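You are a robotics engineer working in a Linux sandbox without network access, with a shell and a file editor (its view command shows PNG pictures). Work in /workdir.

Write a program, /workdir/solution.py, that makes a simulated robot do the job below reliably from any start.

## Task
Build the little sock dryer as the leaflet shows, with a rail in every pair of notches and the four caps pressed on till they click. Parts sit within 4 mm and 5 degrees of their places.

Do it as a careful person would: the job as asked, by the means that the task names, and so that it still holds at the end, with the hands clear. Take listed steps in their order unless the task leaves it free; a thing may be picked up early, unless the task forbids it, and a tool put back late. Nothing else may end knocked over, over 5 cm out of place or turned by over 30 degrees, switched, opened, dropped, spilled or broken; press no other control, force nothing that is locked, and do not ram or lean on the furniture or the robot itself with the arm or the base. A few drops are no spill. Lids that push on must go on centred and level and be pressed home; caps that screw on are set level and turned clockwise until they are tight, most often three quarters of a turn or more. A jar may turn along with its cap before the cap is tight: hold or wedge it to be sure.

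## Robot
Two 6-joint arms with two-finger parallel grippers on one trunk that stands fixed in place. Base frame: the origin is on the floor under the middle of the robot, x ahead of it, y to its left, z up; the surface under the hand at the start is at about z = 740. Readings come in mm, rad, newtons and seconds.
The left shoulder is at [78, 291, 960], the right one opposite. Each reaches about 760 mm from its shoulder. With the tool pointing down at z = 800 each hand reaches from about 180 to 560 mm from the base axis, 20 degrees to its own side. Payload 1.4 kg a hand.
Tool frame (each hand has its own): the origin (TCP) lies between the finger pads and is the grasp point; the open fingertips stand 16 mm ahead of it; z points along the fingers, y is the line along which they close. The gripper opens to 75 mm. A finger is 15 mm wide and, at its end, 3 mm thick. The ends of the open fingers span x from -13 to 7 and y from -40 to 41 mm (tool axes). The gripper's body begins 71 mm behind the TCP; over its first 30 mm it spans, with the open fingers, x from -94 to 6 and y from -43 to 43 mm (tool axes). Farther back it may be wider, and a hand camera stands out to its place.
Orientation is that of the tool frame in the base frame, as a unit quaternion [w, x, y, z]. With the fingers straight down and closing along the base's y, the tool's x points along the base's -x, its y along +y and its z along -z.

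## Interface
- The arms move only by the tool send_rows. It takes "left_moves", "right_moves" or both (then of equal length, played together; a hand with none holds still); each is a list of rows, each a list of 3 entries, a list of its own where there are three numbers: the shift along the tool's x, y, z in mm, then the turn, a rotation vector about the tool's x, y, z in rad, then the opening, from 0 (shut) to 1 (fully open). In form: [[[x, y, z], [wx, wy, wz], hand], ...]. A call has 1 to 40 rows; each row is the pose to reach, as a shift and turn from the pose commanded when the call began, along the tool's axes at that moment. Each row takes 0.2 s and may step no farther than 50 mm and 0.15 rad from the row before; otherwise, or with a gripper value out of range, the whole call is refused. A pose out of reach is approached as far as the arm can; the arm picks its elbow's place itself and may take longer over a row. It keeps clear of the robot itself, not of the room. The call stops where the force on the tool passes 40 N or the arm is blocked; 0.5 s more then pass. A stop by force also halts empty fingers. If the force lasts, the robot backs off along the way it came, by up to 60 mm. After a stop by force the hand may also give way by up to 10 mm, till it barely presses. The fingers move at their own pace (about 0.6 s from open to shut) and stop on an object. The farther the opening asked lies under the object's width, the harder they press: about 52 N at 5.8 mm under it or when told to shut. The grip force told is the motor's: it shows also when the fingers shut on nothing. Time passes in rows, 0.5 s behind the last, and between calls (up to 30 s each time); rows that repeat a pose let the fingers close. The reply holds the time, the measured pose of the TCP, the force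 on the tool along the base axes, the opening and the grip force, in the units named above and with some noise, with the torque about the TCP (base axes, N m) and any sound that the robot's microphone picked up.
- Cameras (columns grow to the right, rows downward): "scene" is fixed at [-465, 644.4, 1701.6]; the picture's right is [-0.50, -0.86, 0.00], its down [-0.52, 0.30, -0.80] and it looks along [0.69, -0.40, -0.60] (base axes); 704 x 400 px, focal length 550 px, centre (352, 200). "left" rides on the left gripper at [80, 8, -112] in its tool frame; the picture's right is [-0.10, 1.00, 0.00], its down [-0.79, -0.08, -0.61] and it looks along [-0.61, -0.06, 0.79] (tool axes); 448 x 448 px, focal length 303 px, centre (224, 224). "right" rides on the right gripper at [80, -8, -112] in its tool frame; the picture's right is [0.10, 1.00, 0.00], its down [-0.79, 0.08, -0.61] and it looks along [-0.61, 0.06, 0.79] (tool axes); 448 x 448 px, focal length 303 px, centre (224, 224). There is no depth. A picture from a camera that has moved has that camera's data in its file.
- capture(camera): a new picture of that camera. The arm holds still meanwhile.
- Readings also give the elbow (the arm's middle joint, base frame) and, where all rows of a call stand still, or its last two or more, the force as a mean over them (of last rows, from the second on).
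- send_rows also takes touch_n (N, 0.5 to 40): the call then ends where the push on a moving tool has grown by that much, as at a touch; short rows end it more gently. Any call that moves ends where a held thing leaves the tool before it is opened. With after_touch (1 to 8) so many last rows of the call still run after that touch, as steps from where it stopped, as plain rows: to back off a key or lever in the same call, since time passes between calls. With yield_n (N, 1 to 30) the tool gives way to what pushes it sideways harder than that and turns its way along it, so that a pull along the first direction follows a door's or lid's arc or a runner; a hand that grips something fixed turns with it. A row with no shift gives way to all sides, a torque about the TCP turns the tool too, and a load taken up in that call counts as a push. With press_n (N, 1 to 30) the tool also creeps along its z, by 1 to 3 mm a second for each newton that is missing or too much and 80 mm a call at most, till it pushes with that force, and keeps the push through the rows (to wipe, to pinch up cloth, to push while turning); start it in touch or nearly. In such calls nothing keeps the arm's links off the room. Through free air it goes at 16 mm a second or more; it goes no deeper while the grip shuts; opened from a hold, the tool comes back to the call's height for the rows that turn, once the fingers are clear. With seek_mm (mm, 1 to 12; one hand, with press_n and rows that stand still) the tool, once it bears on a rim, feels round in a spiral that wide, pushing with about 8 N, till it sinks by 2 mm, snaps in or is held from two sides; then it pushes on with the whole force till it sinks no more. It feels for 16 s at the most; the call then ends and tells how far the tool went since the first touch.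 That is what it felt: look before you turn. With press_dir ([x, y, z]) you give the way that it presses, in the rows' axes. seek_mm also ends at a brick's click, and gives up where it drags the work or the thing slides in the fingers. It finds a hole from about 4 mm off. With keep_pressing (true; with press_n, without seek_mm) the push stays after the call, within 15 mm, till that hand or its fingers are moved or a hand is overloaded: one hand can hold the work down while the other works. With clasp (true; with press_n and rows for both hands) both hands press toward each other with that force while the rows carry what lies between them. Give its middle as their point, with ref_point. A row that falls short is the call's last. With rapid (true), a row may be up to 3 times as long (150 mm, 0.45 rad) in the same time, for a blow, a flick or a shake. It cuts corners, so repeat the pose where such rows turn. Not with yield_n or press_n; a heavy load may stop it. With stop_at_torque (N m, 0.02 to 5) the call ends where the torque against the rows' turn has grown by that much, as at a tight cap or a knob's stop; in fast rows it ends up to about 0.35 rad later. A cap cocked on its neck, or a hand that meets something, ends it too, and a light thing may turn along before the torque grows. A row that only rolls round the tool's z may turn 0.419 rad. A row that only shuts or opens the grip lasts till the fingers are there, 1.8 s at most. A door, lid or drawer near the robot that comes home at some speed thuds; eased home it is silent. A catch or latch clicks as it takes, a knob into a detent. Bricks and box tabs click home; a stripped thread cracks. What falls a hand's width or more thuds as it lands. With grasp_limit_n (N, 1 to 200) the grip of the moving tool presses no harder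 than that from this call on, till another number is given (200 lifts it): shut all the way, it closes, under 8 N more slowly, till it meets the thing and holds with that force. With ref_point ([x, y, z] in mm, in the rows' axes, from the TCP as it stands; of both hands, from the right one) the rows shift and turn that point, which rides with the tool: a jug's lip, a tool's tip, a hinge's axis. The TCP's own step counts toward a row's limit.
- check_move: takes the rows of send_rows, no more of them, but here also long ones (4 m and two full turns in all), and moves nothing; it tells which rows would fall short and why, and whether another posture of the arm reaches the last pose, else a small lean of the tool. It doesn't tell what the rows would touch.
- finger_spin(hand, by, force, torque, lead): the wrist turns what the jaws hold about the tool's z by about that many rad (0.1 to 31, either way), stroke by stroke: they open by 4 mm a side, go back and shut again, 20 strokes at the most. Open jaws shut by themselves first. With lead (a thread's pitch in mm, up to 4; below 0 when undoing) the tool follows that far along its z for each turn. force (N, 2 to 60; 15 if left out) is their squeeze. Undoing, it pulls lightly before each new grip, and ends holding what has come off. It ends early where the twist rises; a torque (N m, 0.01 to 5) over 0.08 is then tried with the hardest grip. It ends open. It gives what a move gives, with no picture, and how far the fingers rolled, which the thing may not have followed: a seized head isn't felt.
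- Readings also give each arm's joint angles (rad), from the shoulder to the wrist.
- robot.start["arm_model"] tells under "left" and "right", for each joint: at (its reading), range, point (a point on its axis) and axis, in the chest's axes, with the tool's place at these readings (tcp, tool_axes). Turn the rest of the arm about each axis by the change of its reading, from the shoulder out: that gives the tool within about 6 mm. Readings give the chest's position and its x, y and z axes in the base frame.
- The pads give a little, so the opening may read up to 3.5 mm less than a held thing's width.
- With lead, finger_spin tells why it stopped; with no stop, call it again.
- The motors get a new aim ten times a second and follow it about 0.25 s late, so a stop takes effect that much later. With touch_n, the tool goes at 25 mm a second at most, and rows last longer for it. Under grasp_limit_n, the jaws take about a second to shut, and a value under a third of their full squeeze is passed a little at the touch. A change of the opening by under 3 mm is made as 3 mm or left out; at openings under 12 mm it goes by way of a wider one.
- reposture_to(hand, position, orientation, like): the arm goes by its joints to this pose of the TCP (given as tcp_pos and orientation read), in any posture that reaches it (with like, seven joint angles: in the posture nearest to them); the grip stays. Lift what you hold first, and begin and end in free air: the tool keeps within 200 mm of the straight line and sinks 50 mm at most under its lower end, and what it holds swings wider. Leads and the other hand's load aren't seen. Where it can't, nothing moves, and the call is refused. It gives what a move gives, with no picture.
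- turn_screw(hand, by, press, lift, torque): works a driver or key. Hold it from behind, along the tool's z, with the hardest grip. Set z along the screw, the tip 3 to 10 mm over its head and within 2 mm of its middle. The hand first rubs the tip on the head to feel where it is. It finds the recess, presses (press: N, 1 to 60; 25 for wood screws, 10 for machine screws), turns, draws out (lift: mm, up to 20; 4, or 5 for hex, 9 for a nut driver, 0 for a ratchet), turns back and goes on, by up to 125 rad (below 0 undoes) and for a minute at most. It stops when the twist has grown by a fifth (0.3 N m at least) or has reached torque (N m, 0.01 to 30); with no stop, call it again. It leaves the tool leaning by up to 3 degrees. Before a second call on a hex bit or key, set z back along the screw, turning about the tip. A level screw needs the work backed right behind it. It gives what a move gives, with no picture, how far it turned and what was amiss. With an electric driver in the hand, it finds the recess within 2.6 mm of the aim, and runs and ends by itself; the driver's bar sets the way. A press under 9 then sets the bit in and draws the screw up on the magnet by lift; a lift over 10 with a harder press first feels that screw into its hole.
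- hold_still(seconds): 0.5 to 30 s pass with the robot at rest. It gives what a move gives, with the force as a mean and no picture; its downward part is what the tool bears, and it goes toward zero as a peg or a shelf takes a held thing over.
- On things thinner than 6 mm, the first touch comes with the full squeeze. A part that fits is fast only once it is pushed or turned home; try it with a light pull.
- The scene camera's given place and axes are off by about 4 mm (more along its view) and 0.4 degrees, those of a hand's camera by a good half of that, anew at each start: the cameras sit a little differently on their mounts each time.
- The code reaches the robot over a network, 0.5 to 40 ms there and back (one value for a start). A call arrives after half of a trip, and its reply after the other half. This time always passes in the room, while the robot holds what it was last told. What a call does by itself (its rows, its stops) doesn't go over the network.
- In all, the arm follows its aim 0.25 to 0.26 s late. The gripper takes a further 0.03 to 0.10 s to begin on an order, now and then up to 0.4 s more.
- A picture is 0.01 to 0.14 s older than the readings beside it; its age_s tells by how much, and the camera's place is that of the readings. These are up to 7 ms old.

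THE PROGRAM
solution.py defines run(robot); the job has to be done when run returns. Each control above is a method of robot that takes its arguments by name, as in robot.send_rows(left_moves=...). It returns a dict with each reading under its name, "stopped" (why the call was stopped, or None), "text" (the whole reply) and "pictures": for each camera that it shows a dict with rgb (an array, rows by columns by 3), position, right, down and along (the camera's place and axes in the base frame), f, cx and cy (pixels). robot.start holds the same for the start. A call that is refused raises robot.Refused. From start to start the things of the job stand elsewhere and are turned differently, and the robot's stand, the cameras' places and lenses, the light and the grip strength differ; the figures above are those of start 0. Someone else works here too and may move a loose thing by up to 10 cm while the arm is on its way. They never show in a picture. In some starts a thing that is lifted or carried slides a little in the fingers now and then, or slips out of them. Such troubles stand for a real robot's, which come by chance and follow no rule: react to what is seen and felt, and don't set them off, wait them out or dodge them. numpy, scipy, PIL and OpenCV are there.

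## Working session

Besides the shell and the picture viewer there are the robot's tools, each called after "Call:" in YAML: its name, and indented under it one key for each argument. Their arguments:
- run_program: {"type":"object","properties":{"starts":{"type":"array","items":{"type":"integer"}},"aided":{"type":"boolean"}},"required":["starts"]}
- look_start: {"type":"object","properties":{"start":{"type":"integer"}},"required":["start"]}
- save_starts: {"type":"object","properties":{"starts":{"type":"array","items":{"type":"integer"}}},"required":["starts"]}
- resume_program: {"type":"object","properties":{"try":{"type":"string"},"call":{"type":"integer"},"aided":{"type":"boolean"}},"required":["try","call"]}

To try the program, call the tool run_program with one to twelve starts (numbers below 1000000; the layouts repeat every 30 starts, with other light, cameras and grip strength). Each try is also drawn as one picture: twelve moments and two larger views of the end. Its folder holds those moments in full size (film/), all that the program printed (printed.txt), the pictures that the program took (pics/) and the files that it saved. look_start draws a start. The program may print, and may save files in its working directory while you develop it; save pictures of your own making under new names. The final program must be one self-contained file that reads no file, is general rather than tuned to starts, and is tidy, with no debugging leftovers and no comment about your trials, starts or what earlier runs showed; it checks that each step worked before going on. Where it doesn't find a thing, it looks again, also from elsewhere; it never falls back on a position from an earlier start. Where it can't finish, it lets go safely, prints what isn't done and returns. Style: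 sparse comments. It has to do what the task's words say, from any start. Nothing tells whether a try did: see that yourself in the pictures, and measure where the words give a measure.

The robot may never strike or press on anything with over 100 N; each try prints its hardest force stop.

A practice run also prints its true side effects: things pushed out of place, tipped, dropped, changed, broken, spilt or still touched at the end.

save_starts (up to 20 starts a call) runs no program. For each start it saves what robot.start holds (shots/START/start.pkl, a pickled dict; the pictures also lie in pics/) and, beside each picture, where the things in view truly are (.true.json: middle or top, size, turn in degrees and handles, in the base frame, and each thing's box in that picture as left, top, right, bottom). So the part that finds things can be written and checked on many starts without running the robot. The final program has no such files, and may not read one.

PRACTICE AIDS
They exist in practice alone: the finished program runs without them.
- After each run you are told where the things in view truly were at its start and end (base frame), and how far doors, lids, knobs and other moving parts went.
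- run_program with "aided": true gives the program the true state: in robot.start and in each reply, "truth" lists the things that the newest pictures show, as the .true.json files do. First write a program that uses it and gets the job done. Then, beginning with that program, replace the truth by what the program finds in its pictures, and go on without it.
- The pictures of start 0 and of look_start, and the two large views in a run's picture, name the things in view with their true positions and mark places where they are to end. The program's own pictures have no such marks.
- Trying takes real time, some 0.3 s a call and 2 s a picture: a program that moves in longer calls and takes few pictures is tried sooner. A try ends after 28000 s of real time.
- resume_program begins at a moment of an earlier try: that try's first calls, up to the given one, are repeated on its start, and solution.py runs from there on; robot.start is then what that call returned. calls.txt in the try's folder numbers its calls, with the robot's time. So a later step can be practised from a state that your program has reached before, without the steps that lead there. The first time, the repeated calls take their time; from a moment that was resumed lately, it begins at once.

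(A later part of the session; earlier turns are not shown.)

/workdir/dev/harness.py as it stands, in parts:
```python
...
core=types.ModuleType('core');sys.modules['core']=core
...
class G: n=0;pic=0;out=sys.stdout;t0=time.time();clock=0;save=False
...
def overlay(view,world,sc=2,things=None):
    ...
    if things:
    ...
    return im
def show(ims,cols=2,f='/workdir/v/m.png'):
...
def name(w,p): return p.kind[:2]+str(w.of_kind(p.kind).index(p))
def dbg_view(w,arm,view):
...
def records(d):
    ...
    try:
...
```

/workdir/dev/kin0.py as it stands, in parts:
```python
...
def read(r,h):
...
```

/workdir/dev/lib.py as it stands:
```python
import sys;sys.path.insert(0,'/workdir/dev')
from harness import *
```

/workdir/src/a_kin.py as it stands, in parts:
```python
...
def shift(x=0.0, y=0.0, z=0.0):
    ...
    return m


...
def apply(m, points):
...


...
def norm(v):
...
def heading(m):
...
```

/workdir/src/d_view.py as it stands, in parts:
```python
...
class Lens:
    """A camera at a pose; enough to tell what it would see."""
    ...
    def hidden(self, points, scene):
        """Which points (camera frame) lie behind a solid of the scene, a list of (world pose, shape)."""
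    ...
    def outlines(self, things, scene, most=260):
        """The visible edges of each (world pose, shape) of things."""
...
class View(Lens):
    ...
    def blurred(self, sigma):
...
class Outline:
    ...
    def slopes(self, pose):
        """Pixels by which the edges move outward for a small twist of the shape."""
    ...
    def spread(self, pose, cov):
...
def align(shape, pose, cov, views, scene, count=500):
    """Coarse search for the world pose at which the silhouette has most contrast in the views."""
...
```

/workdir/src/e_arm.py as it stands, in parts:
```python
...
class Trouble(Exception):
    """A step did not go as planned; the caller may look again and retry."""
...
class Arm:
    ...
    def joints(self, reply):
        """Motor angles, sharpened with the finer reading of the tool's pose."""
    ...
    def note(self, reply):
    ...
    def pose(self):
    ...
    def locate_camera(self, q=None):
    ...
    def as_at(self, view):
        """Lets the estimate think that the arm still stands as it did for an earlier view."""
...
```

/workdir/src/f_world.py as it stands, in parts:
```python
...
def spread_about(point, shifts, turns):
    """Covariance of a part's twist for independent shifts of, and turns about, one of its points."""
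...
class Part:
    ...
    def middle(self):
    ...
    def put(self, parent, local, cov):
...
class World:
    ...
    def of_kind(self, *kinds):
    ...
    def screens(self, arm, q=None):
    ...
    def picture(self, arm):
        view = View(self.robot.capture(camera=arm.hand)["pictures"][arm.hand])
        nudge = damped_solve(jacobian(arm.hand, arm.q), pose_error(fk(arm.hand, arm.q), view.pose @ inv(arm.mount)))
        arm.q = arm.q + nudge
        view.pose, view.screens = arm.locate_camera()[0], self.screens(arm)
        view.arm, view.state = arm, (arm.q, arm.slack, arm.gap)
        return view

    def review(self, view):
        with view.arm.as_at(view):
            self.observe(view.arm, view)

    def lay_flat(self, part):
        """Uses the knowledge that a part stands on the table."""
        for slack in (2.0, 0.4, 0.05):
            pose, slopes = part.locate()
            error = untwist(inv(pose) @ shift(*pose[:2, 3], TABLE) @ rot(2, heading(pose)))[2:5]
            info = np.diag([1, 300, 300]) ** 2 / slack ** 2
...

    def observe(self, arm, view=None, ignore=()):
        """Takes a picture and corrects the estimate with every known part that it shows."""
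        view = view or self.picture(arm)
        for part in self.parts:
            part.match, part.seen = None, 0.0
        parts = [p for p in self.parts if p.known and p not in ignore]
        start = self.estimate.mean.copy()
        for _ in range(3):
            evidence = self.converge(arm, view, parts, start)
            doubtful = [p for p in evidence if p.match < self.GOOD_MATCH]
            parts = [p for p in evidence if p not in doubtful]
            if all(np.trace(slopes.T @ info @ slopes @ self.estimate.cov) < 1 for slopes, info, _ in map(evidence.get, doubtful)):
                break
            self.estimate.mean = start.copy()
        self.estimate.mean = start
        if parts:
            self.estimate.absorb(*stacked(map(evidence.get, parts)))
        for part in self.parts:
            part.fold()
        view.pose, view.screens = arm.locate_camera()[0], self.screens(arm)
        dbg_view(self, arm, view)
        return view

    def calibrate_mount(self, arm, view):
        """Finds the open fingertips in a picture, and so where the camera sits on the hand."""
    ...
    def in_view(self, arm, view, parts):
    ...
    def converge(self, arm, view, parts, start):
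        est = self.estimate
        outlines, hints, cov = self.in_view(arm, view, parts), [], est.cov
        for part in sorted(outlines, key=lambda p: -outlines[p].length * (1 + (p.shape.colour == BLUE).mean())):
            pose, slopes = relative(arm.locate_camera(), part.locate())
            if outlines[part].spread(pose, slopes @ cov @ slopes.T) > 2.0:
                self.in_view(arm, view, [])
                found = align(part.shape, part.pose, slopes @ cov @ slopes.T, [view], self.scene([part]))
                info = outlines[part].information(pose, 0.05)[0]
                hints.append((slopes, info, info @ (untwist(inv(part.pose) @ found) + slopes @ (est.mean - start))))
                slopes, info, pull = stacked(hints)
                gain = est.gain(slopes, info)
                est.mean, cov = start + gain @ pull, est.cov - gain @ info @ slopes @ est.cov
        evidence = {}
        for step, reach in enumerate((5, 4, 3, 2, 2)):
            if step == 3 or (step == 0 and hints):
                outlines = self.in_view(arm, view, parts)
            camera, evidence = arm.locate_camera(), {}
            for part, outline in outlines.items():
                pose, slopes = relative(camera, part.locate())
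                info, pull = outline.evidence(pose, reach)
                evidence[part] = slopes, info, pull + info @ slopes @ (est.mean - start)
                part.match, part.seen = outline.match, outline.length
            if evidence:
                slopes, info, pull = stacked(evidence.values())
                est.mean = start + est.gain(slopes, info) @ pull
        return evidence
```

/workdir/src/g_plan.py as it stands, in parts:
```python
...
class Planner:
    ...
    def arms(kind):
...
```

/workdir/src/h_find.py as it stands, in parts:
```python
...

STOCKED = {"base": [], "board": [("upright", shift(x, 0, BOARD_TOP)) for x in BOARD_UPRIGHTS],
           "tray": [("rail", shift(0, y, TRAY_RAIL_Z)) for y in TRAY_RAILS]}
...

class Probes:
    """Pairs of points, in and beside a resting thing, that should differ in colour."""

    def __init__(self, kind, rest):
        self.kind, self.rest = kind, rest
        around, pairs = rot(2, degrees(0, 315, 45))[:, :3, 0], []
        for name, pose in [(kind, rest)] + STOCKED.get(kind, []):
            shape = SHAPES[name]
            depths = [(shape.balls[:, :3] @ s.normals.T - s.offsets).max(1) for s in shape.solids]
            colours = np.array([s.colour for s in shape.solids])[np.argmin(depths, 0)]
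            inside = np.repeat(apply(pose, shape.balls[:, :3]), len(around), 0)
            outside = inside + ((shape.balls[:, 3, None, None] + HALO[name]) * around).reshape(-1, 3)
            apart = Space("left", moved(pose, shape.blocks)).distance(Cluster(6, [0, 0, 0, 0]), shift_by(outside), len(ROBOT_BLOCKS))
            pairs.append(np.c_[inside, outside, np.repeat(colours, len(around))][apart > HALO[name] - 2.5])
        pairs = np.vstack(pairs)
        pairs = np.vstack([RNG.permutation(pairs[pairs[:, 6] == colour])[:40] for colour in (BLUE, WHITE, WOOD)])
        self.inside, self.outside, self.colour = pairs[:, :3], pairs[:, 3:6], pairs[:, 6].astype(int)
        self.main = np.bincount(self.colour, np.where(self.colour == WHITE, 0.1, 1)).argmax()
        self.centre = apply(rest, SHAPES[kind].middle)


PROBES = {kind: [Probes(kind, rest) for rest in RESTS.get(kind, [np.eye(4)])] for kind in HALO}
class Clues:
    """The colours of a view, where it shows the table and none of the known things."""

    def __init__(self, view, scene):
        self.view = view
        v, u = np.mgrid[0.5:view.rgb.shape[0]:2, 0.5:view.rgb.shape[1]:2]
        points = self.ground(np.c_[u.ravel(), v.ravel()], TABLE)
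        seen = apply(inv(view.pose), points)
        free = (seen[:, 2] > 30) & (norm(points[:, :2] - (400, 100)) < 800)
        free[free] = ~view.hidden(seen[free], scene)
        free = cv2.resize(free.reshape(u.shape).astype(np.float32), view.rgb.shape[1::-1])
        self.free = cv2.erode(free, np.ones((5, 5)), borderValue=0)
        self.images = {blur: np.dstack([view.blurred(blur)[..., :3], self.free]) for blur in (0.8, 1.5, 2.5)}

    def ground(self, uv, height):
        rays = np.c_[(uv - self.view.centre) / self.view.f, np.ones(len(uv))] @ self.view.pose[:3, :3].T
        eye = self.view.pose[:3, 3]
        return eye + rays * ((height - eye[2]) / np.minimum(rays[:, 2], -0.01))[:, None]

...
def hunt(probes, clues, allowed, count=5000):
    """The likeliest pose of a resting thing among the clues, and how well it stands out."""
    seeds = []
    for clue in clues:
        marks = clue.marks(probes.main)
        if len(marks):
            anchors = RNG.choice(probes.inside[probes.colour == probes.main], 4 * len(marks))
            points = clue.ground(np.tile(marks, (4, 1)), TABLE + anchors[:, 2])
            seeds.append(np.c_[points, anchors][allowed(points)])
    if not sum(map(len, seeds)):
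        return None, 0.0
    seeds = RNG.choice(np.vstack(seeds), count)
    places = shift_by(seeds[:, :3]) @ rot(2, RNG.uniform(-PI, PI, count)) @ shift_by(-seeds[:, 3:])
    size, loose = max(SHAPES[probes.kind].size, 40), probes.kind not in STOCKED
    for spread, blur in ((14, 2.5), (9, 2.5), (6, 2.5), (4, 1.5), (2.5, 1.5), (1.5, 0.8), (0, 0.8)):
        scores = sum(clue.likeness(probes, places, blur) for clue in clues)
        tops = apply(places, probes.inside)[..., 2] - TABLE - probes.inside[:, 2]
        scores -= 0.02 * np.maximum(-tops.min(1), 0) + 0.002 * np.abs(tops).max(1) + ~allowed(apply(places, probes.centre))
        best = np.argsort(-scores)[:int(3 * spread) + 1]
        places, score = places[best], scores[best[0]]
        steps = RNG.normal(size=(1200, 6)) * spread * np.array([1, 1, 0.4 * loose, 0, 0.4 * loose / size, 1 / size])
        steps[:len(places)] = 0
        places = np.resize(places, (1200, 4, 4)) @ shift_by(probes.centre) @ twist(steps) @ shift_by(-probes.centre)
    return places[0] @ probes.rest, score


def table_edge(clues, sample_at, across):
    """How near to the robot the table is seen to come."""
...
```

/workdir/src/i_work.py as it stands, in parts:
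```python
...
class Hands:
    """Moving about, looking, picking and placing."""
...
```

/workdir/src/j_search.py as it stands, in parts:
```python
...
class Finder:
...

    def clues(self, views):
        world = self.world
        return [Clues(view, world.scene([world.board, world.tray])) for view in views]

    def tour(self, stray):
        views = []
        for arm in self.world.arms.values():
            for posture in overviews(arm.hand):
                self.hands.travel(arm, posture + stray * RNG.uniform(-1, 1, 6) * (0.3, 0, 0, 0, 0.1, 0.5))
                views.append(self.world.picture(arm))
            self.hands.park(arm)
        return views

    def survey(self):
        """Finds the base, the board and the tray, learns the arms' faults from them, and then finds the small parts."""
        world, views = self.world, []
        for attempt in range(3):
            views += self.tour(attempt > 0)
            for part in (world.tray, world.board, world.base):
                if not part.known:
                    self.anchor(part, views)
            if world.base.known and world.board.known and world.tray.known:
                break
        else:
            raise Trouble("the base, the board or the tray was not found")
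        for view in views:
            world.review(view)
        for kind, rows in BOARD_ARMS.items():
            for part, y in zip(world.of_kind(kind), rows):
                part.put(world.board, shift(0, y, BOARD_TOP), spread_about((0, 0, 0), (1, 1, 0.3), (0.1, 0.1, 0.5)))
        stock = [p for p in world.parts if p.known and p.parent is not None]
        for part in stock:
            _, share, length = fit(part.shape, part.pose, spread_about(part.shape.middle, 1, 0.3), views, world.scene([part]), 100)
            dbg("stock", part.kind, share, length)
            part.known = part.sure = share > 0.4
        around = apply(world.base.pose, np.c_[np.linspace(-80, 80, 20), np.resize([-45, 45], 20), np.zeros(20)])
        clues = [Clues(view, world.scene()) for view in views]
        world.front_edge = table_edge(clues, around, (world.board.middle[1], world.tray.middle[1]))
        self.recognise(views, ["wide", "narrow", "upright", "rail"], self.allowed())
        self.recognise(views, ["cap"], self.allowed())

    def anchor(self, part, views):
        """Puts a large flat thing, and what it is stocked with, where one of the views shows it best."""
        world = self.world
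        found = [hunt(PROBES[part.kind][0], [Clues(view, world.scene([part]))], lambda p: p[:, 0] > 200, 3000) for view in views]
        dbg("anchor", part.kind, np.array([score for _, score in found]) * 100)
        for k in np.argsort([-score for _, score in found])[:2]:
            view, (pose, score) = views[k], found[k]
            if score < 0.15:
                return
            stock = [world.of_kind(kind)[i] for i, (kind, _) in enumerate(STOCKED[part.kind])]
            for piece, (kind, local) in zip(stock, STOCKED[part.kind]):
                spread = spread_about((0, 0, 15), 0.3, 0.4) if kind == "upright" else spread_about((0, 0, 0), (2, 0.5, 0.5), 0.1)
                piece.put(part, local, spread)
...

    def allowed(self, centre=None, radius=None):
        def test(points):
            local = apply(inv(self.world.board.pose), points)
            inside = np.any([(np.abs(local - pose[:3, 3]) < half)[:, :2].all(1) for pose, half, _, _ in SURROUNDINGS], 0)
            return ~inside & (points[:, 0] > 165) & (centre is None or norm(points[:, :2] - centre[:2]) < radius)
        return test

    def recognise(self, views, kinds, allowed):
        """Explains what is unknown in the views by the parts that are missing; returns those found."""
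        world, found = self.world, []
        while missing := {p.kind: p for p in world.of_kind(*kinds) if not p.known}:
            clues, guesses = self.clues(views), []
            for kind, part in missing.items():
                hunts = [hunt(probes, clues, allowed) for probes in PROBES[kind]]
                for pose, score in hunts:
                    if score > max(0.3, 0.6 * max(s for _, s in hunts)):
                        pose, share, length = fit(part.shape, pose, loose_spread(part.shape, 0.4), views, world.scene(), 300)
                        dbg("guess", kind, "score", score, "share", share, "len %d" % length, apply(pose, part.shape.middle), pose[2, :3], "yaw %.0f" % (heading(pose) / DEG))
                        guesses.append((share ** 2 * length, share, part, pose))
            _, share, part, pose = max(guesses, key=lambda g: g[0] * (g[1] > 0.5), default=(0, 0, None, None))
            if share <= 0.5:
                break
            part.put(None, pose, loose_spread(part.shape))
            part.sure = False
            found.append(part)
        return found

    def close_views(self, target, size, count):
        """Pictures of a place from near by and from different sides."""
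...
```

```bash
cd /workdir && cat > dev/replay.py <<'E'
# replays a recorded run's replies (same calls assumed)
exec(open('/workdir/dev/lib.py').read())
class Replay:
    class Refused(Exception): pass
    def __init__(s,d): s.r=records(d);s.start=s.r[0][3];s.k=0
    def __getattr__(s,k):
        if k.startswith('__'): raise AttributeError(k)
        def f(**a):
            s.k+=1;G.n=s.k;assert s.r[s.k][1]==k,(s.k,k,s.r[s.k][1]);return s.r[s.k][3]
        return f
E
cat > dev/s1.py <<'E'
exec(open('/workdir/dev/replay.py').read())
core.dbg_view=lambda *a:0
V=os.environ.get('V')
if not V: core.dbg=lambda *a:0
for n in sys.argv[1:]:
    robot=Replay('/workdir/runs/012_start'+n);W=World(robot);H=Hands(W);F=Finder(H)
    for a in W.arms.values(): W.calibrate_mount(a,View(robot.start['pictures'][a.hand]))
    views=[]
    for k,c,args,r in robot.r[1:]:
        for a in W.arms.values():
            if a.hand+'_moves' in args or args.get('hand')==a.hand: q=a.joints(r);a.command=q+np.sign(q-a.q)*FRICTION_LAG;a.note(r)
        if c=='capture': robot.k=k-1;views.append(W.picture(W.arms[args['camera']]))
    F.tour=lambda s:[] if s else views
    t=time.time()
    try: F.survey()
    except Trouble as e: print(e)
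    print(n,'%.0fs'%(time.time()-t),'edge',W.front_edge,'board',W.board.pose[:2,3],' | '.join('%s %s y%.0f %s'%(name(W,p),p.middle.round(),heading(p.pose)/DEG,p.pose[2,:3]) for p in W.parts if p.known and p.parent is None and p is not W.board),'UNKNOWN',[name(W,p) for p in W.parts if not p.known])
    show([overlay(v,W,1) for v in views],4,'/workdir/v/s%s.png'%n)
E
V=1 python dev/s1.py 5
```

```text
[0] mount left 0.74 [ 0.3 -2.   3.3]
[0] mount right 0.74 [-2.4  0.1  0.5]
[23] anchor tray [89.9 82.2 53.2 49.8 17.5 15.4 20.2 14.4]
[23] anchor board [20.2 15.3 14.3 28.6 41.1 26.3 29.2 25.9]
[23] anchor base [70.9 40.9 77.4 83.2 33.8 45.4 73.1 78.1]
[23] stock upright 0.91 653.55
[23] stock upright 0.88 248.17
[23] stock upright 0.76 174.98
[23] stock upright 0.8 141.72
[23] stock wide 0.92 1352.38
[23] stock wide 0.07 86.94
[23] stock narrow 0.1 99.13
[23] stock narrow 0.93 951.26
[23] stock rail 0.8 1164.34
[23] stock rail 0.78 1132.63
[23] stock rail 0.78 1122.43
[23] stock rail 0.78 1085.99
[23] stock rail 0.76 972.62
[23] stock rail 0.75 828.04
[23] stock rail 0.86 765.4
[23] stock rail 0.95 749.02
[23] edge [0.  0.  0.  0.  0.  0.  0.  0.  0.  0.  0.  0.  0.  0.  0.  0.  0.9 1.  1.  0.9 1.  1.  1.  1.  1.  1.  1.  1.  1.  1.  1.  1.  1.  1.  1. ]
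[23] guess wide score 3.1960244 share 0.47 len 492 [ 634.9 -308.5  763.2] [0.2 0.1 1. ] yaw -172
[23] guess wide score 2.9246829 share 0.32 len 361 [ 623.4 -308.4  772.3] [0.2 1.  0. ] yaw -175
[23] guess wide score 3.5787303 share 0.43 len 368 [ 622.6 -309.8  766.4] [ 0.2 -0.1 -1. ] yaw -172
[23] guess narrow score 4.1262546 share 0.92 len 787 [ 622.5 -310.6  763. ] [0. 0. 1.] yaw -168
[23] guess narrow score 3.613796 share 0.45 len 409 [ 621.7 -315.5  762.3] [-0.1  1.  -0.1] yaw 11
[23] guess narrow score 4.1413684 share 0.9 len 590 [ 623.  -310.4  762.1] [-0. -0. -1.] yaw -168
[23] guess wide score 2.5001876 share 0.91 len 871 [ 699.5 -130.3  760.2] [0.1 0.1 1. ] yaw -158
[23] guess wide score 2.465791 share 0.55 len 490 [ 701.8 -128.   761.1] [ 0.1  1.  -0. ] yaw -162
[23] guess wide score 2.331268 share 0.84 len 762 [ 699.3 -130.4  759.9] [-0.1  0.1 -1. ] yaw 22
[23] guess cap score 4.5734324 share 0.65 len 136 [ 351.4 -100.7  748. ] [-0.4  0.2  0.9] yaw -136
[23] guess cap score 4.701365 share 0.54 len 127 [ 348.7 -103.1  748.1] [-1.   0.   0.2] yaw 52
[23] guess cap score 4.5626082 share 0.59 len 127 [ 351.1 -100.7  746.3] [-0.   0.2 -1. ] yaw 132
[23] guess cap score 4.3599253 share 0.87 len 198 [ 366.  -387.6  751.1] [0.2 0.1 1. ] yaw -43
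[23] guess cap score 4.3727245 share 0.61 len 150 [ 366.8 -387.8  748.4] [-1.   0.  -0.3] yaw -31
[23] guess cap score 4.376645 share 0.73 len 172 [ 366.5 -387.6  749.8] [-0.1  0.  -1. ] yaw 128
[23] guess cap score 4.258736 share 0.81 len 178 [ 327.5 -212.8  750.8] [0.1 0.1 1. ] yaw 43
[23] guess cap score 4.3730955 share 0.56 len 130 [ 329.  -210.9  747.9] [-1.   0.  -0.1] yaw -52
[23] guess cap score 4.277717 share 0.73 len 163 [ 327.4 -212.5  749.1] [-0.   0.1 -1. ] yaw 175
[23] guess cap score 3.9979901 share 0.86 len 163 [ 369.  -319.3  750.2] [0.3 0.1 0.9] yaw -44
[23] guess cap score 3.9962714 share 0.69 len 148 [ 369.7 -319.2  748.1] [-0.9 -0.  -0.3] yaw -18
[23] guess cap score 3.9882066 share 0.74 len 150 [ 369.4 -319.1  749.3] [-0.1  0.  -1. ] yaw 109
5 53s edge 313.0 board [ 549.4 -366.1] ba0 [598.  43. 761.] y2 [-0. -0.  1.] | tr0 [515. 348. 747.] y14 [-0.  0.  1.] | wi1 [ 700. -130.  760.] y-158 [0.1 0.1 1. ] | na0 [ 622. -311.  763.] y-168 [0. 0. 1.] | ca0 [ 369. -319.  750.] y-44 [0.3 0.1 0.9] | ca1 [ 328. -213.  751.] y43 [0.1 0.1 1. ] | ca2 [ 366. -388.  751.] y-43 [0.2 0.1 1. ] | ca3 [ 351. -101.  748.] y-136 [-0.4  0.2  0.9] UNKNOWN []
```

View /workdir/v/s5.png

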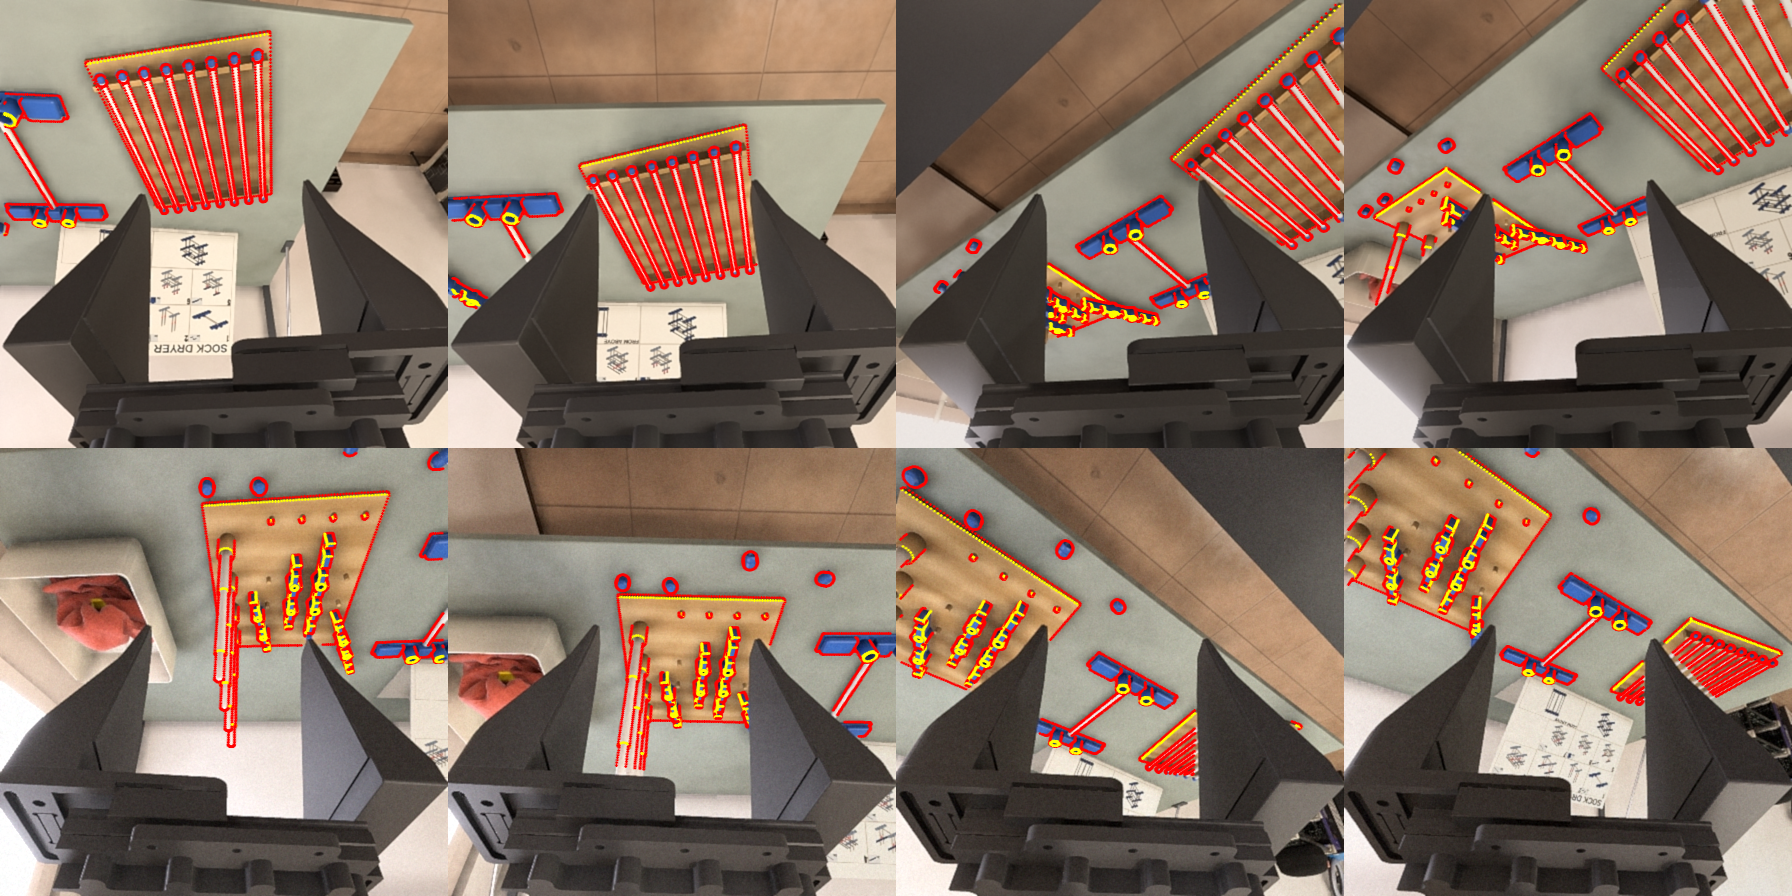

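```bash
cd /workdir && (V=1 python dev/s1.py 0 8 12 15 | grep -v "guess\|stock\|mount\|edge \[" > /tmp/a.txt &  V=1 python dev/s1.py 17 25 22 | grep -v "guess\|stock\|mount\|edge \[" > /tmp/b.txt; wait); cat /tmp/a.txt /tmp/b.txt
```

```text
[23] anchor tray [85.9 68.3 29.4 24.9 12.1 11.7 16.6 32.7]
[23] anchor board [ 8.  16.1 18.6 36.3 40.4 27.6 31.  37.2]
[23] anchor base [82.3 55.6 53.6 87.6 17.  11.6 46.2 62.3]
0 47s edge 268.0 board [ 503.2 -213.2] ba0 [542. 171. 761.] y-170 [-0.  0.  1.] | tr0 [517. 472. 747.] y17 [0. 0. 1.] | na0 [651. -75. 765.] y98 [ 0.   1.  -0.1] | ca3 [315. -90. 745.] y-160 [-0.1  0.  -1. ] UNKNOWN ['up1', 'ca0', 'ca1', 'ca2']
[23] anchor tray [62.  72.2 23.4 19.1 14.8 21.5 16.4 18. ]
[23] anchor board [18.9 24.6 24.8 36.8 32.6 41.3 26.3 31.6]
[23] anchor base [55.  70.2 83.9 94.7 33.7 40.  78.1 72.1]
8 109s edge 218.0 board [ 451.  -355.7] ba0 [487.  76. 761.] y103 [ 0. -0.  1.] | tr0 [435. 454. 747.] y3 [0. 0. 1.] | wi1 [ 469. -188.  739.] y179 [ 0.  0. -1.] | na1 [ 469. -278.  743.] y179 [-0.1 -0.   1. ] | ra4 [445. 429. 759.] y2 [0. 0. 1.] | ra5 [440. 553. 760.] y2 [0. 0. 1.] | ra6 [451. 399. 758.] y2 [0. 0. 1.] | ra7 [441. 522. 760.] y-178 [-0. -0.  1.] UNKNOWN ['up0', 'up1', 'up2', 'up3', 'wi0', 'na0', 'ra2', 'ra3', 'ca0', 'ca1', 'ca2', 'ca3']
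[23] anchor tray [59.1 48.1 26.  31.4 16.7 17.4 18.  19.3]
[23] anchor board [17.7  7.4 14.2 26.7 51.  42.1 27.5 30. ]
[23] anchor base [62.1 49.6 49.1 86.8 17.1 37.  52.5 58.6]
12 73s edge 258.0 board [ 441.7 -336.4] ba0 [502.  67. 761.] y87 [-0. -0.  1.] | tr0 [527. 429. 747.] y167 [ 0. -0.  1.] | ra3 [561. 436. 753.] y171 [ 0.1 -0.   1. ] | ra4 [521. 378. 763.] y-11 [0. 0. 1.] | ra5 [532. 409. 756.] y169 [-0.  0.  1.] | ca3 [411. 561. 748.] y63 [0. 0. 1.] UNKNOWN ['up1', 'up2', 'wi0', 'wi1', 'na0', 'na1', 'ra0', 'ra1', 'ca0', 'ca1', 'ca2']
[23] anchor tray [81.2 65.8 32.1 37.1 15.7 19.7 17.1 20.5]
[23] anchor board [25.7 18.6 23.4 29.3 31.2 25.  30.7 33.6]
[23] anchor base [51.7 29.9 70.8 89.9 41.9 48.3 66.5 84.8]
15 96s edge 263.0 board [ 500.7 -225.6] ba0 [547.  17. 761.] y-99 [0. 0. 1.] | tr0 [518. 405. 747.] y-1 [-0.  0.  1.] | wi0 [ 498. -222.  766.] y-174 [0. 0. 1.] | wi1 [ 503. -264.  765.] y6 [-0. -0.  1.] | na0 [ 515. -307.  757.] y-174 [-0.  0.  1.] | na1 [ 519. -351.  758.] y-174 [-0.  0.  1.] | ra5 [531. 410. 758.] y-3 [0. 0. 1.] | ra6 [529. 440. 760.] y177 [-0.  0.  1.] | ca0 [ 378. -411.  764.] y140 [-0.3 -0.1  0.9] | ca1 [ 330. -277.  751.] y177 [-0.3  0.  -1. ] | ca2 [ 326. -240.  752.] y-21 [0.2 0.  1. ] | ca3 [ 364. -259.  764.] y-81 [0.1 0.  1. ] UNKNOWN ['up0', 'up1', 'up2', 'up3', 'ra4']
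[23] anchor tray [63.5 49.3 25.2 20.2 12.3 13.9  9.9 15.3]
[23] anchor board [13.5 19.7 32.6 32.3 45.8 33.7 34.1 37.7]
[23] anchor base [93.2 88.1 91.7 94.9 34.3 27.2 45.7 65.5]
[23] anchor board [ 7.2 20.1 31.9 46.2 45.7 27.3 31.8 37.4]
17 48s edge 223.0 board [ 455.1 -216.1] ba0 [485. 201. 761.] y92 [-0. -0.  1.] | tr0 [435. 555. 747.] y171 [ 0. -0.  1.] | na1 [626. -57. 753.] y-93 [-0. -0. -1.] UNKNOWN ['ca0', 'ca1', 'ca2', 'ca3']
[23] anchor tray [64.7 56.6 33.1 23.5 18.9 11.5 19.1 21.2]
[23] anchor board [20.2 25.3 20.5 31.1 30.2 29.6 31.9 31. ]
[23] anchor base [51.7 68.  84.7 96.2 24.1 36.5 72.1 86.4]
25 65s edge 223.0 board [ 315.1 -310.1] ba0 [488.  56. 761.] y103 [ 0. -0.  1.] | tr0 [488. 399. 747.] y171 [-0. -0.  1.] | wi0 [ 453. -217.  761.] y180 [ 0. -0.  1.] | wi1 [ 453. -174.  761.] y180 [ 0. -0.  1.] | na1 [ 450. -304.  762.] y-1 [-0.   0.1 -1. ] | ca2 [ 354. -272.  754.] y102 [-0.1  0.   1. ] | ca3 [ 287. -135.  748.] y101 [-0.2 -0.1  1. ] UNKNOWN ['up0', 'up1', 'up2', 'up3', 'na0', 'ca0', 'ca1']
[23] anchor tray [59.4 53.7 12.7 21.9 19.5  8.7 13.1 14.5]
[23] anchor board [18.  10.1 16.3 26.7 46.1 44.6 25.9 29.2]
[23] anchor base [74.5 41.3 52.7 87.2 34.  28.6 64.4 61.7]
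22 36s edge 288.0 board [ 518.  -328.8] ba0 [543.  97. 761.] y104 [-0. -0.  1.] | tr0 [487. 503. 747.] y5 [-0.  0.  1.] UNKNOWN ['up2', 'up3', 'wi0', 'wi1', 'na0', 'na1', 'ra1', 'ca0', 'ca1', 'ca2', 'ca3']
```

```bash
cd /workdir && cat > dev/s2.py <<'E'
exec(open('/workdir/dev/lib.py').read())
ims=[]
for n in sys.argv[1:]:
    R=[r for r in records('/workdir/runs/012_start'+n) if r[1]=='capture']
    v=View(R[5][3]['pictures']['right']);ims+=[v.rgb[:300],(np.clip(v.layers[:300,:,[2,1,0]]*[1,.3,1],0,1)*255).astype(np.uint8)]
show(ims,4)
E
python dev/s2.py 8 12 15 25 22 0
```

```text
(no output)
```

View /workdir/v/m.png

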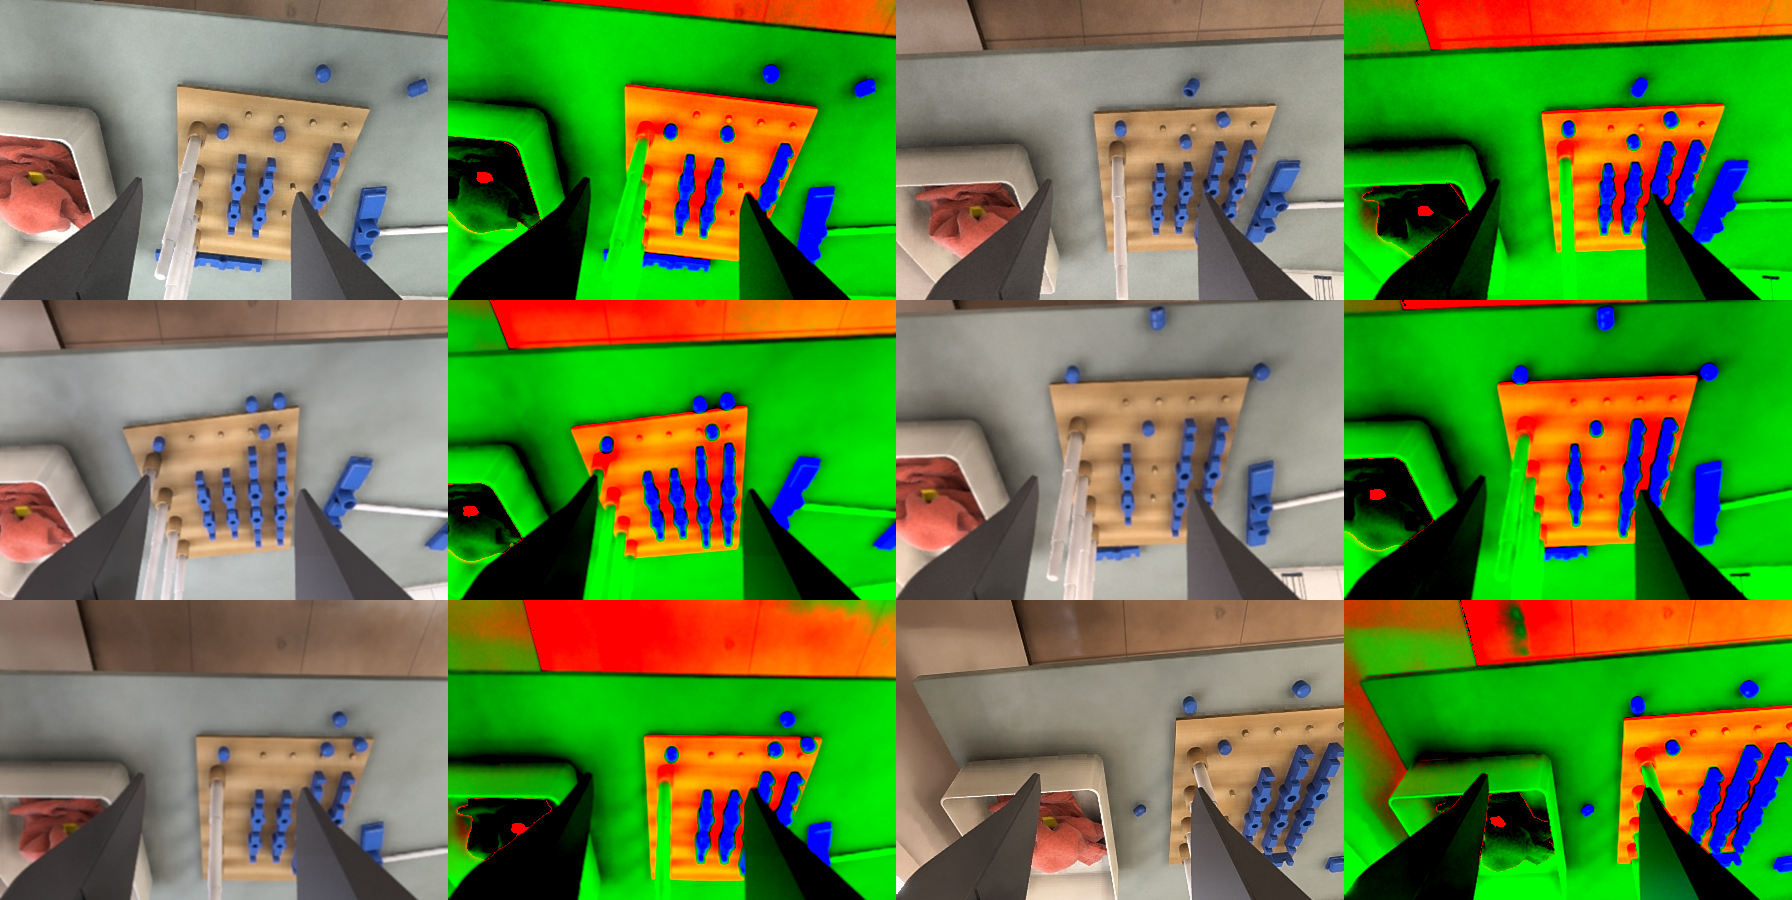

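```bash
cd /workdir && cat > dev/sub.py <<'E'
def sub(f,a,b,n=1):
    f='/workdir/src/'+f if '/' not in f else f
    s=open(f).read();assert a in s,(f,a);open(f,'w').write(s.replace(a,b) if n==0 else s.replace(a,b,n))
def cut(f,a,b,new):
    """replace from a up to (not including) b"""
    f='/workdir/src/'+f if '/' not in f else f
    s=open(f).read();i=s.index(a);j=len(s) if b is None else s.index(b,i+1);open(f,'w').write(s[:i]+new+s[j:])
E
python - <<'E'
exec(open('/workdir/dev/sub.py').read())
cut('h_find.py','STOCKED =','class Probes','''STOCK = {"board": [("upright", shift(x, 0, BOARD_TOP)) for x in BOARD_UPRIGHTS]
         + [(kind, shift(0, y, BOARD_TOP)) for kind, rows in BOARD_ARMS.items() for y in rows],
         "tray": [("rail", shift(0, y, TRAY_RAIL_Z)) for y in TRAY_RAILS], "base": []}
HALO = {"base": 14, "board": 12, "tray": 12, "upright": 8, "rail": 7, "wide": 15, "narrow": 15, "cap": 9}


''')
sub('h_find.py','[(kind, rest)] + STOCKED.get(kind, []):','[(kind, rest)] + [piece for piece in STOCK.get(kind, []) if piece[0] != "upright"]:')
sub('h_find.py','self.main = np.bincount(self.colour, np.where(self.colour == WHITE, 0.1, 1)).argmax()','self.main = self.colour.min()')
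sub('h_find.py','not in STOCKED','not in STOCK')
cut('h_find.py','    def __init__(self, view, scene):','    def ground','''    def __init__(self, view, scene):
        self.view = view
        v, u = np.mgrid[0.5:view.rgb.shape[0]:2, 0.5:view.rgb.shape[1]:2]
        points = self.ground(np.c_[u.ravel(), v.ravel()], TABLE)
        self.points = apply(inv(view.pose), points).reshape(u.shape + (3,))
        self.open = (self.points[..., 2] > 30) & (norm(points[:, :2] - (400, 100)) < 800).reshape(u.shape)
        self.cover(view.screens + scene)

    def cover(self, scene):
        view = self.view
        self.open[self.open] = ~Lens(view.pose, view.f, view.centre).hidden(self.points[self.open], scene)
        self.free = cv2.erode(cv2.resize(self.open.astype(np.float32), view.rgb.shape[1::-1]), np.ones((5, 5)), borderValue=0)
        self.images = {blur: np.dstack([view.blurred(blur)[..., :3], self.free]) for blur in (0.8, 1.5, 2.5)}

''')
cut('j_search.py','    def clues(self','    def tour','''    def clues(self, views):
        scene = self.world.scene(self.world.of_kind("board", "tray"))
        return [Clues(view, scene) for view in views]

''')
cut('j_search.py','    def survey(self)','    def allowed','''    def survey(self):
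        """Learns the arms' faults from the base, then finds the holders, their stock and what lies loose."""
        world = self.world
        for attempt in range(3):
            views = self.tour(attempt > 0)
            if (world.base.known or self.anchor(views)) and all(p.known or self.add_holder(p, views) for p in (world.tray, world.board)):
                break
        else:
            raise Trouble("the base, the board or the tray was not found")
        for view in views:
            world.review(view, [world.base])
        for part in [p for p in world.parts if p.known and p.parent is not None and p.kind != "upright"]:
            _, share, length = fit(part.shape, part.pose, spread_about(part.shape.middle, 1, 0.3), views, world.scene([part]), 100)
            dbg("stock", part.kind, share, length)
            part.known = part.sure = share > 0.4
        around = apply(world.base.pose, np.c_[np.linspace(-80, 80, 20), np.resize([-45, 45], 20), np.zeros(20)])
        world.front_edge = table_edge([Clues(v, world.scene()) for v in views], around, (world.board.middle[1], world.tray.middle[1]))
        self.recognise(views, ["wide", "narrow", "upright", "rail"], self.allowed())
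        self.recognise(views, ["cap"], self.allowed())

    def anchor(self, views):
        world, base = self.world, self.world.base
        found = [(*hunt(PROBES["base"][0], [clues], self.allowed(), 3000), clues.view) for clues in self.clues(views)]
        dbg("anchor", np.array([f[1] for f in found]) * 100)
        found = sorted([f for f in found if f[1] > 0.4], key=lambda f: -f[1])
        if not found:
            return False
        base.put(None, found[0][0], spread_about((0, 0, 0), (30, 30, 0.1), (0.02, 0.02, 5)))
        matches = [world.review(view) and (base.match or 0) for _, _, view in found]
        dbg("anchor matches", np.array(matches) * 100)
        base.known = max(matches) > world.GOOD_MATCH
        return base.known

    def add_holder(self, holder, views):
        world = self.world
        for view in views:
            with view.arm.as_at(view):
                world.aim(view)
        pose, score = hunt(PROBES[holder.kind][0], self.clues(views), self.allowed(), 8000)
        flat = spread_about(holder.shape.middle, (4, 4, 0.1), (0.02, 0.02, 1))
        dbg("holder", holder.kind, score, pose[:3, 3], heading(pose) / DEG)
        if score < 0.7:
            return False
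        holder.put(None, pose, flat)
        for kind, local in STOCK[holder.kind]:
            play = {"upright": (0.3, 0.4), "rail": ((2, 0.5, 0.5), 0.1)}.get(kind, ((1, 1, 0.3), (0.1, 0.1, 0.5)))
            part = next(p for p in world.of_kind(kind) if not p.known)
            part.put(holder, local, spread_about((0, 0, 15), *play))
            part.sure = True
        return True

''')
sub('j_search.py','''            return ~inside & (points''','''            return ~(inside & self.world.board.known) & (points''')
sub('j_search.py','''        world, found = self.world, []
''','''        world, found, clues = self.world, [], self.clues(views)
''')
sub('j_search.py','clues, guesses = self.clues(views), []','guesses = []')
sub('j_search.py','''            found.append(part)
''','''            found.append(part)
            for clue in clues:
                clue.cover([(pose, part.shape)])
''')
cut('f_world.py','''        view.pose, view.screens = arm.locate_camera()[0], self.screens(arm)
        view.arm''','    def observe','''        view.arm, view.state = arm, (arm.q, arm.slack, arm.gap)
        return self.aim(view)

    def aim(self, view):
        view.pose, view.screens = view.arm.locate_camera()[0], self.screens(view.arm)
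        return view

    def review(self, view, ignore=()):
        with view.arm.as_at(view):
            return self.observe(view.arm, view, ignore)

''')
sub('f_world.py','''        view.pose, view.screens = arm.locate_camera()[0], self.screens(arm)
        dbg_view(self, arm, view)
        return view''','''        dbg_view(self, arm, self.aim(view))
        return self.aim(view)''')
sub('f_world.py','''        view = view or self.picture(arm)
''','''        view = self.aim(view) if view else self.picture(arm)
''')
sub('f_world.py','''            if outlines[part].spread(pose, slopes @ cov @ slopes.T) > 2.0:
                self.in_view(arm, view, [])
                found = align(part.shape, part.pose, slopes @ cov @ slopes.T, [view], self.scene([part]))''','''            spread = outlines[part].spread(pose, slopes @ cov @ slopes.T)
            if spread > 2.0:
                self.in_view(arm, view, [])
                found = align(part.shape, part.pose, slopes @ cov @ slopes.T, [view], self.scene([part]), int(np.clip(100 * spread, 400, 2500)))''')
E
cat > dev/s1a.sh <<'E'
(V=1 python dev/s1.py 0 8 12 15 > /tmp/a.txt &  V=1 python dev/s1.py 17 25 22 5 > /tmp/b.txt; wait); cat /tmp/a.txt /tmp/b.txt | grep -v "guess\|stock\|mount\|edge \["
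E
sh dev/s1a.sh
```

```text
[23] anchor [82.2 55.6 56.4 87.6 32.4 26.4 46.2 62.5]
[23] anchor matches [95.9 97.3 95.5 95.2 95.6 96.6]
[23] holder tray 2.37383 [519.  470.2 740. ] -164.04
[23] holder board 2.5841038 [ 488.5 -217.7  740. ] -0.05
0 52s edge 263.0 board [ 492.  -217.4] ba0 [536. 167. 761.] y-171 [0. 0. 1.] | tr0 [517. 467. 747.] y-164 [-0. -0.  1.] | na0 [639. -83. 763.] y-86 [0. 0. 1.] | ca0 [ 491. -302.  752.] y-70 [-1.   0.1 -0.2] | ca1 [ 313. -231.  748.] y-16 [ 0.2 -0.1 -1. ] | ca2 [ 374. -179.  758.] y124 [-0.   0.1 -1. ] | ca3 [303. -92. 750.] y-60 [0.  0.1 1. ] UNKNOWN []
[23] anchor [55.  70.1 84.4 96.  39.8 40.  78.1 72.1]
[23] anchor matches [90.  93.2 89.3 89.2 89.7 91.6]
[23] holder tray 2.0614576 [438.9 442.5 740. ] -177.98
[23] holder board 2.6469097 [ 443.2 -368.1  740. ] -1.59
8 41s edge 213.0 board [ 445.6 -369.8] ba0 [485.  62. 761.] y102 [0. 0. 1.] | tr0 [438. 441. 747.] y-177 [-0. -0.  1.] | wi0 [ 618. -344.  760.] y-95 [ 0.  -0.1  1. ] | ca0 [ 335. -333.  759.] y16 [ 0.1  0.  -1. ] | ca1 [ 332. -256.  759.] y135 [-0.1  0.1 -1. ] | ca2 [ 254. -217.  748.] y162 [-0.2  0.  -1. ] | ca3 [261. -99. 749.] y-59 [0.2 0.3 0.9] UNKNOWN []
[23] anchor [62.2 49.7 57.2 91.1 29.3 40.9 65.  69.9]
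[23] anchor matches [85.1 90.2 95.3 87.1 87.2 84.  92.6]
[23] holder tray 2.4808269 [530.3 458.2 740. ] 169.83
[23] holder board 3.4934776 [ 493.  -309.4  740. ] 1.75
12 30s edge 258.0 board [ 498.2 -311.2] ba0 [528.  96. 761.] y-89 [0. 0. 1.] | tr0 [528. 459. 747.] y171 [-0. -0.  1.] | ca0 [ 355. -308.  760.] y-67 [ 0.1 -0.1 -1. ] | ca1 [ 302. -217.  751.] y-65 [ 0.4 -0.   0.9] | ca2 [ 347. -167.  758.] y-8 [0.1 0.  1. ] | ca3 [ 380. -214.  760.] y-14 [0.3 0.  1. ] UNKNOWN []
[23] anchor [51.7 28.1 75.8 91.8 45.  48.3 66.5 85.2]
[23] anchor matches [83.9 91.5 85.2 91.9 82.8 92.6 91.4]
[23] holder tray 2.9508634 [518.1 405.8 740. ] 178.3
[23] holder board 3.597356 [ 514.3 -413.4  740. ] 5.69
15 39s edge 263.0 board [ 518.3 -415.3] ba0 [545.  17. 761.] y-99 [0. 0. 1.] | tr0 [518. 406. 747.] y179 [ 0. -0.  1.] | ca0 [ 379. -410.  762.] y100 [-0.1  0.1 -1. ] | ca1 [ 331. -276.  751.] y133 [-0.1 -0.1  1. ] | ca2 [ 327. -239.  751.] y-67 [0.1 0.1 1. ] | ca3 [ 365. -258.  762.] y56 [-0.  -0.1  1. ] UNKNOWN []
[23] anchor [93.2 88.1 91.7 94.9 34.3 27.2 45.7 65.2]
[23] anchor matches [87.8 89.6 86.1 85.1 93.1 89.5]
[23] holder tray 1.3609117 [434.6 549.8 740. ] -8.83
[23] holder board 3.3062105 [ 446.2 -220.1  740. ] 0.32
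17 51s edge 218.0 board [ 453.7 -219. ] ba0 [484. 198. 761.] y92 [-0. -0.  1.] | tr0 [435. 553. 747.] y-9 [-0.  0.  1.] | na1 [632. -56. 753.] y-92 [0. 1. 0.] | ca0 [ 291. -129.  760.] y-111 [-1.   0.1  0.1] | ca1 [266. -38. 749.] y51 [-0.9  0.   0.4] | ca2 [ 274. -178.  751.] y-44 [0.2 0.1 1. ] | ca3 [261. -78. 751.] y-52 [-1.  0.  0.] UNKNOWN []
[23] anchor [51.7 68.1 84.7 96.1 36.7 45.  72.  86.4]
[23] anchor matches [93.4 84.7 93.4 85.2 91.2 93.3 86.6]
[23] holder tray 2.8630116 [488.5 398.  740. ] 170.91
[23] holder board 3.1162302 [ 443.5 -368.5  740. ] -0.1
25 38s edge 218.0 board [ 447.1 -371.1] ba0 [488.  56. 761.] y-76 [-0.  0.  1.] | tr0 [487. 400. 747.] y171 [-0. -0.  1.] | na1 [ 632. -357.  751.] y99 [ 0.  1. -0.] | ca0 [ 275. -369.  750.] y118 [-0.3  0.1 -1. ] | ca1 [ 221. -268.  751.] y72 [-0.  -0.1 -1. ] | ca2 [ 346. -275.  760.] y79 [-0.1 -0.   1. ] | ca3 [ 282. -136.  750.] y160 [-0.2 -0.1  1. ] UNKNOWN []
[23] anchor [74.3 41.3 52.7 87.2 34.  28.6 64.4 61.7]
[23] anchor matches [86.2 90.4 87.  86.7 90.8 91.9]
[23] holder tray 1.592331 [486.6 515.5 740. ] 5.36
[23] holder board 3.123427 [ 483.3 -318.4  740. ] 1.06
22 33s edge 253.0 board [ 482.  -319.7] ba0 [546. 107. 761.] y105 [0. 0. 1.] | tr0 [484. 513. 747.] y6 [-0.  0.  1.] | ca0 [ 342. -311.  760.] y-145 [ 0.2 -0.   1. ] | ca1 [ 296. -155.  748.] y129 [-0.  -0.1  1. ] | ca2 [ 328. -120.  756.] y-16 [0.2 0.  1. ] | ca3 [ 336. -165.  757.] y-6 [0.2 0.  1. ] UNKNOWN []
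[23] anchor [70.9 40.9 77.4 83.3 33.6 45.4 73.1 78.1]
[23] anchor matches [95.  95.1 94.8 95.3 97.4 97.  92.7]
[23] holder tray 3.366673 [515.1 348.8 740. ] -166.09
[23] holder board 2.082563 [ 544.3 -364.9  740. ] 2.21
5 50s edge 313.0 board [ 547.5 -366.2] ba0 [595.  43. 761.] y2 [-0. -0.  1.] | tr0 [512. 348. 747.] y-166 [-0. -0.  1.] | wi1 [ 696. -131.  761.] y-159 [0.1 0.2 1. ] | na0 [ 620. -311.  764.] y-168 [0. 0. 1.] | ca0 [ 326. -213.  749.] y-52 [-0.   0.1  1. ] | ca1 [ 367. -319.  751.] y134 [-0.2 -0.1  1. ] | ca2 [ 363. -387.  754.] y-88 [0.1 0.2 1. ] | ca3 [ 348. -103.  749.] y-39 [-1.  0.  0.] UNKNOWN []
```

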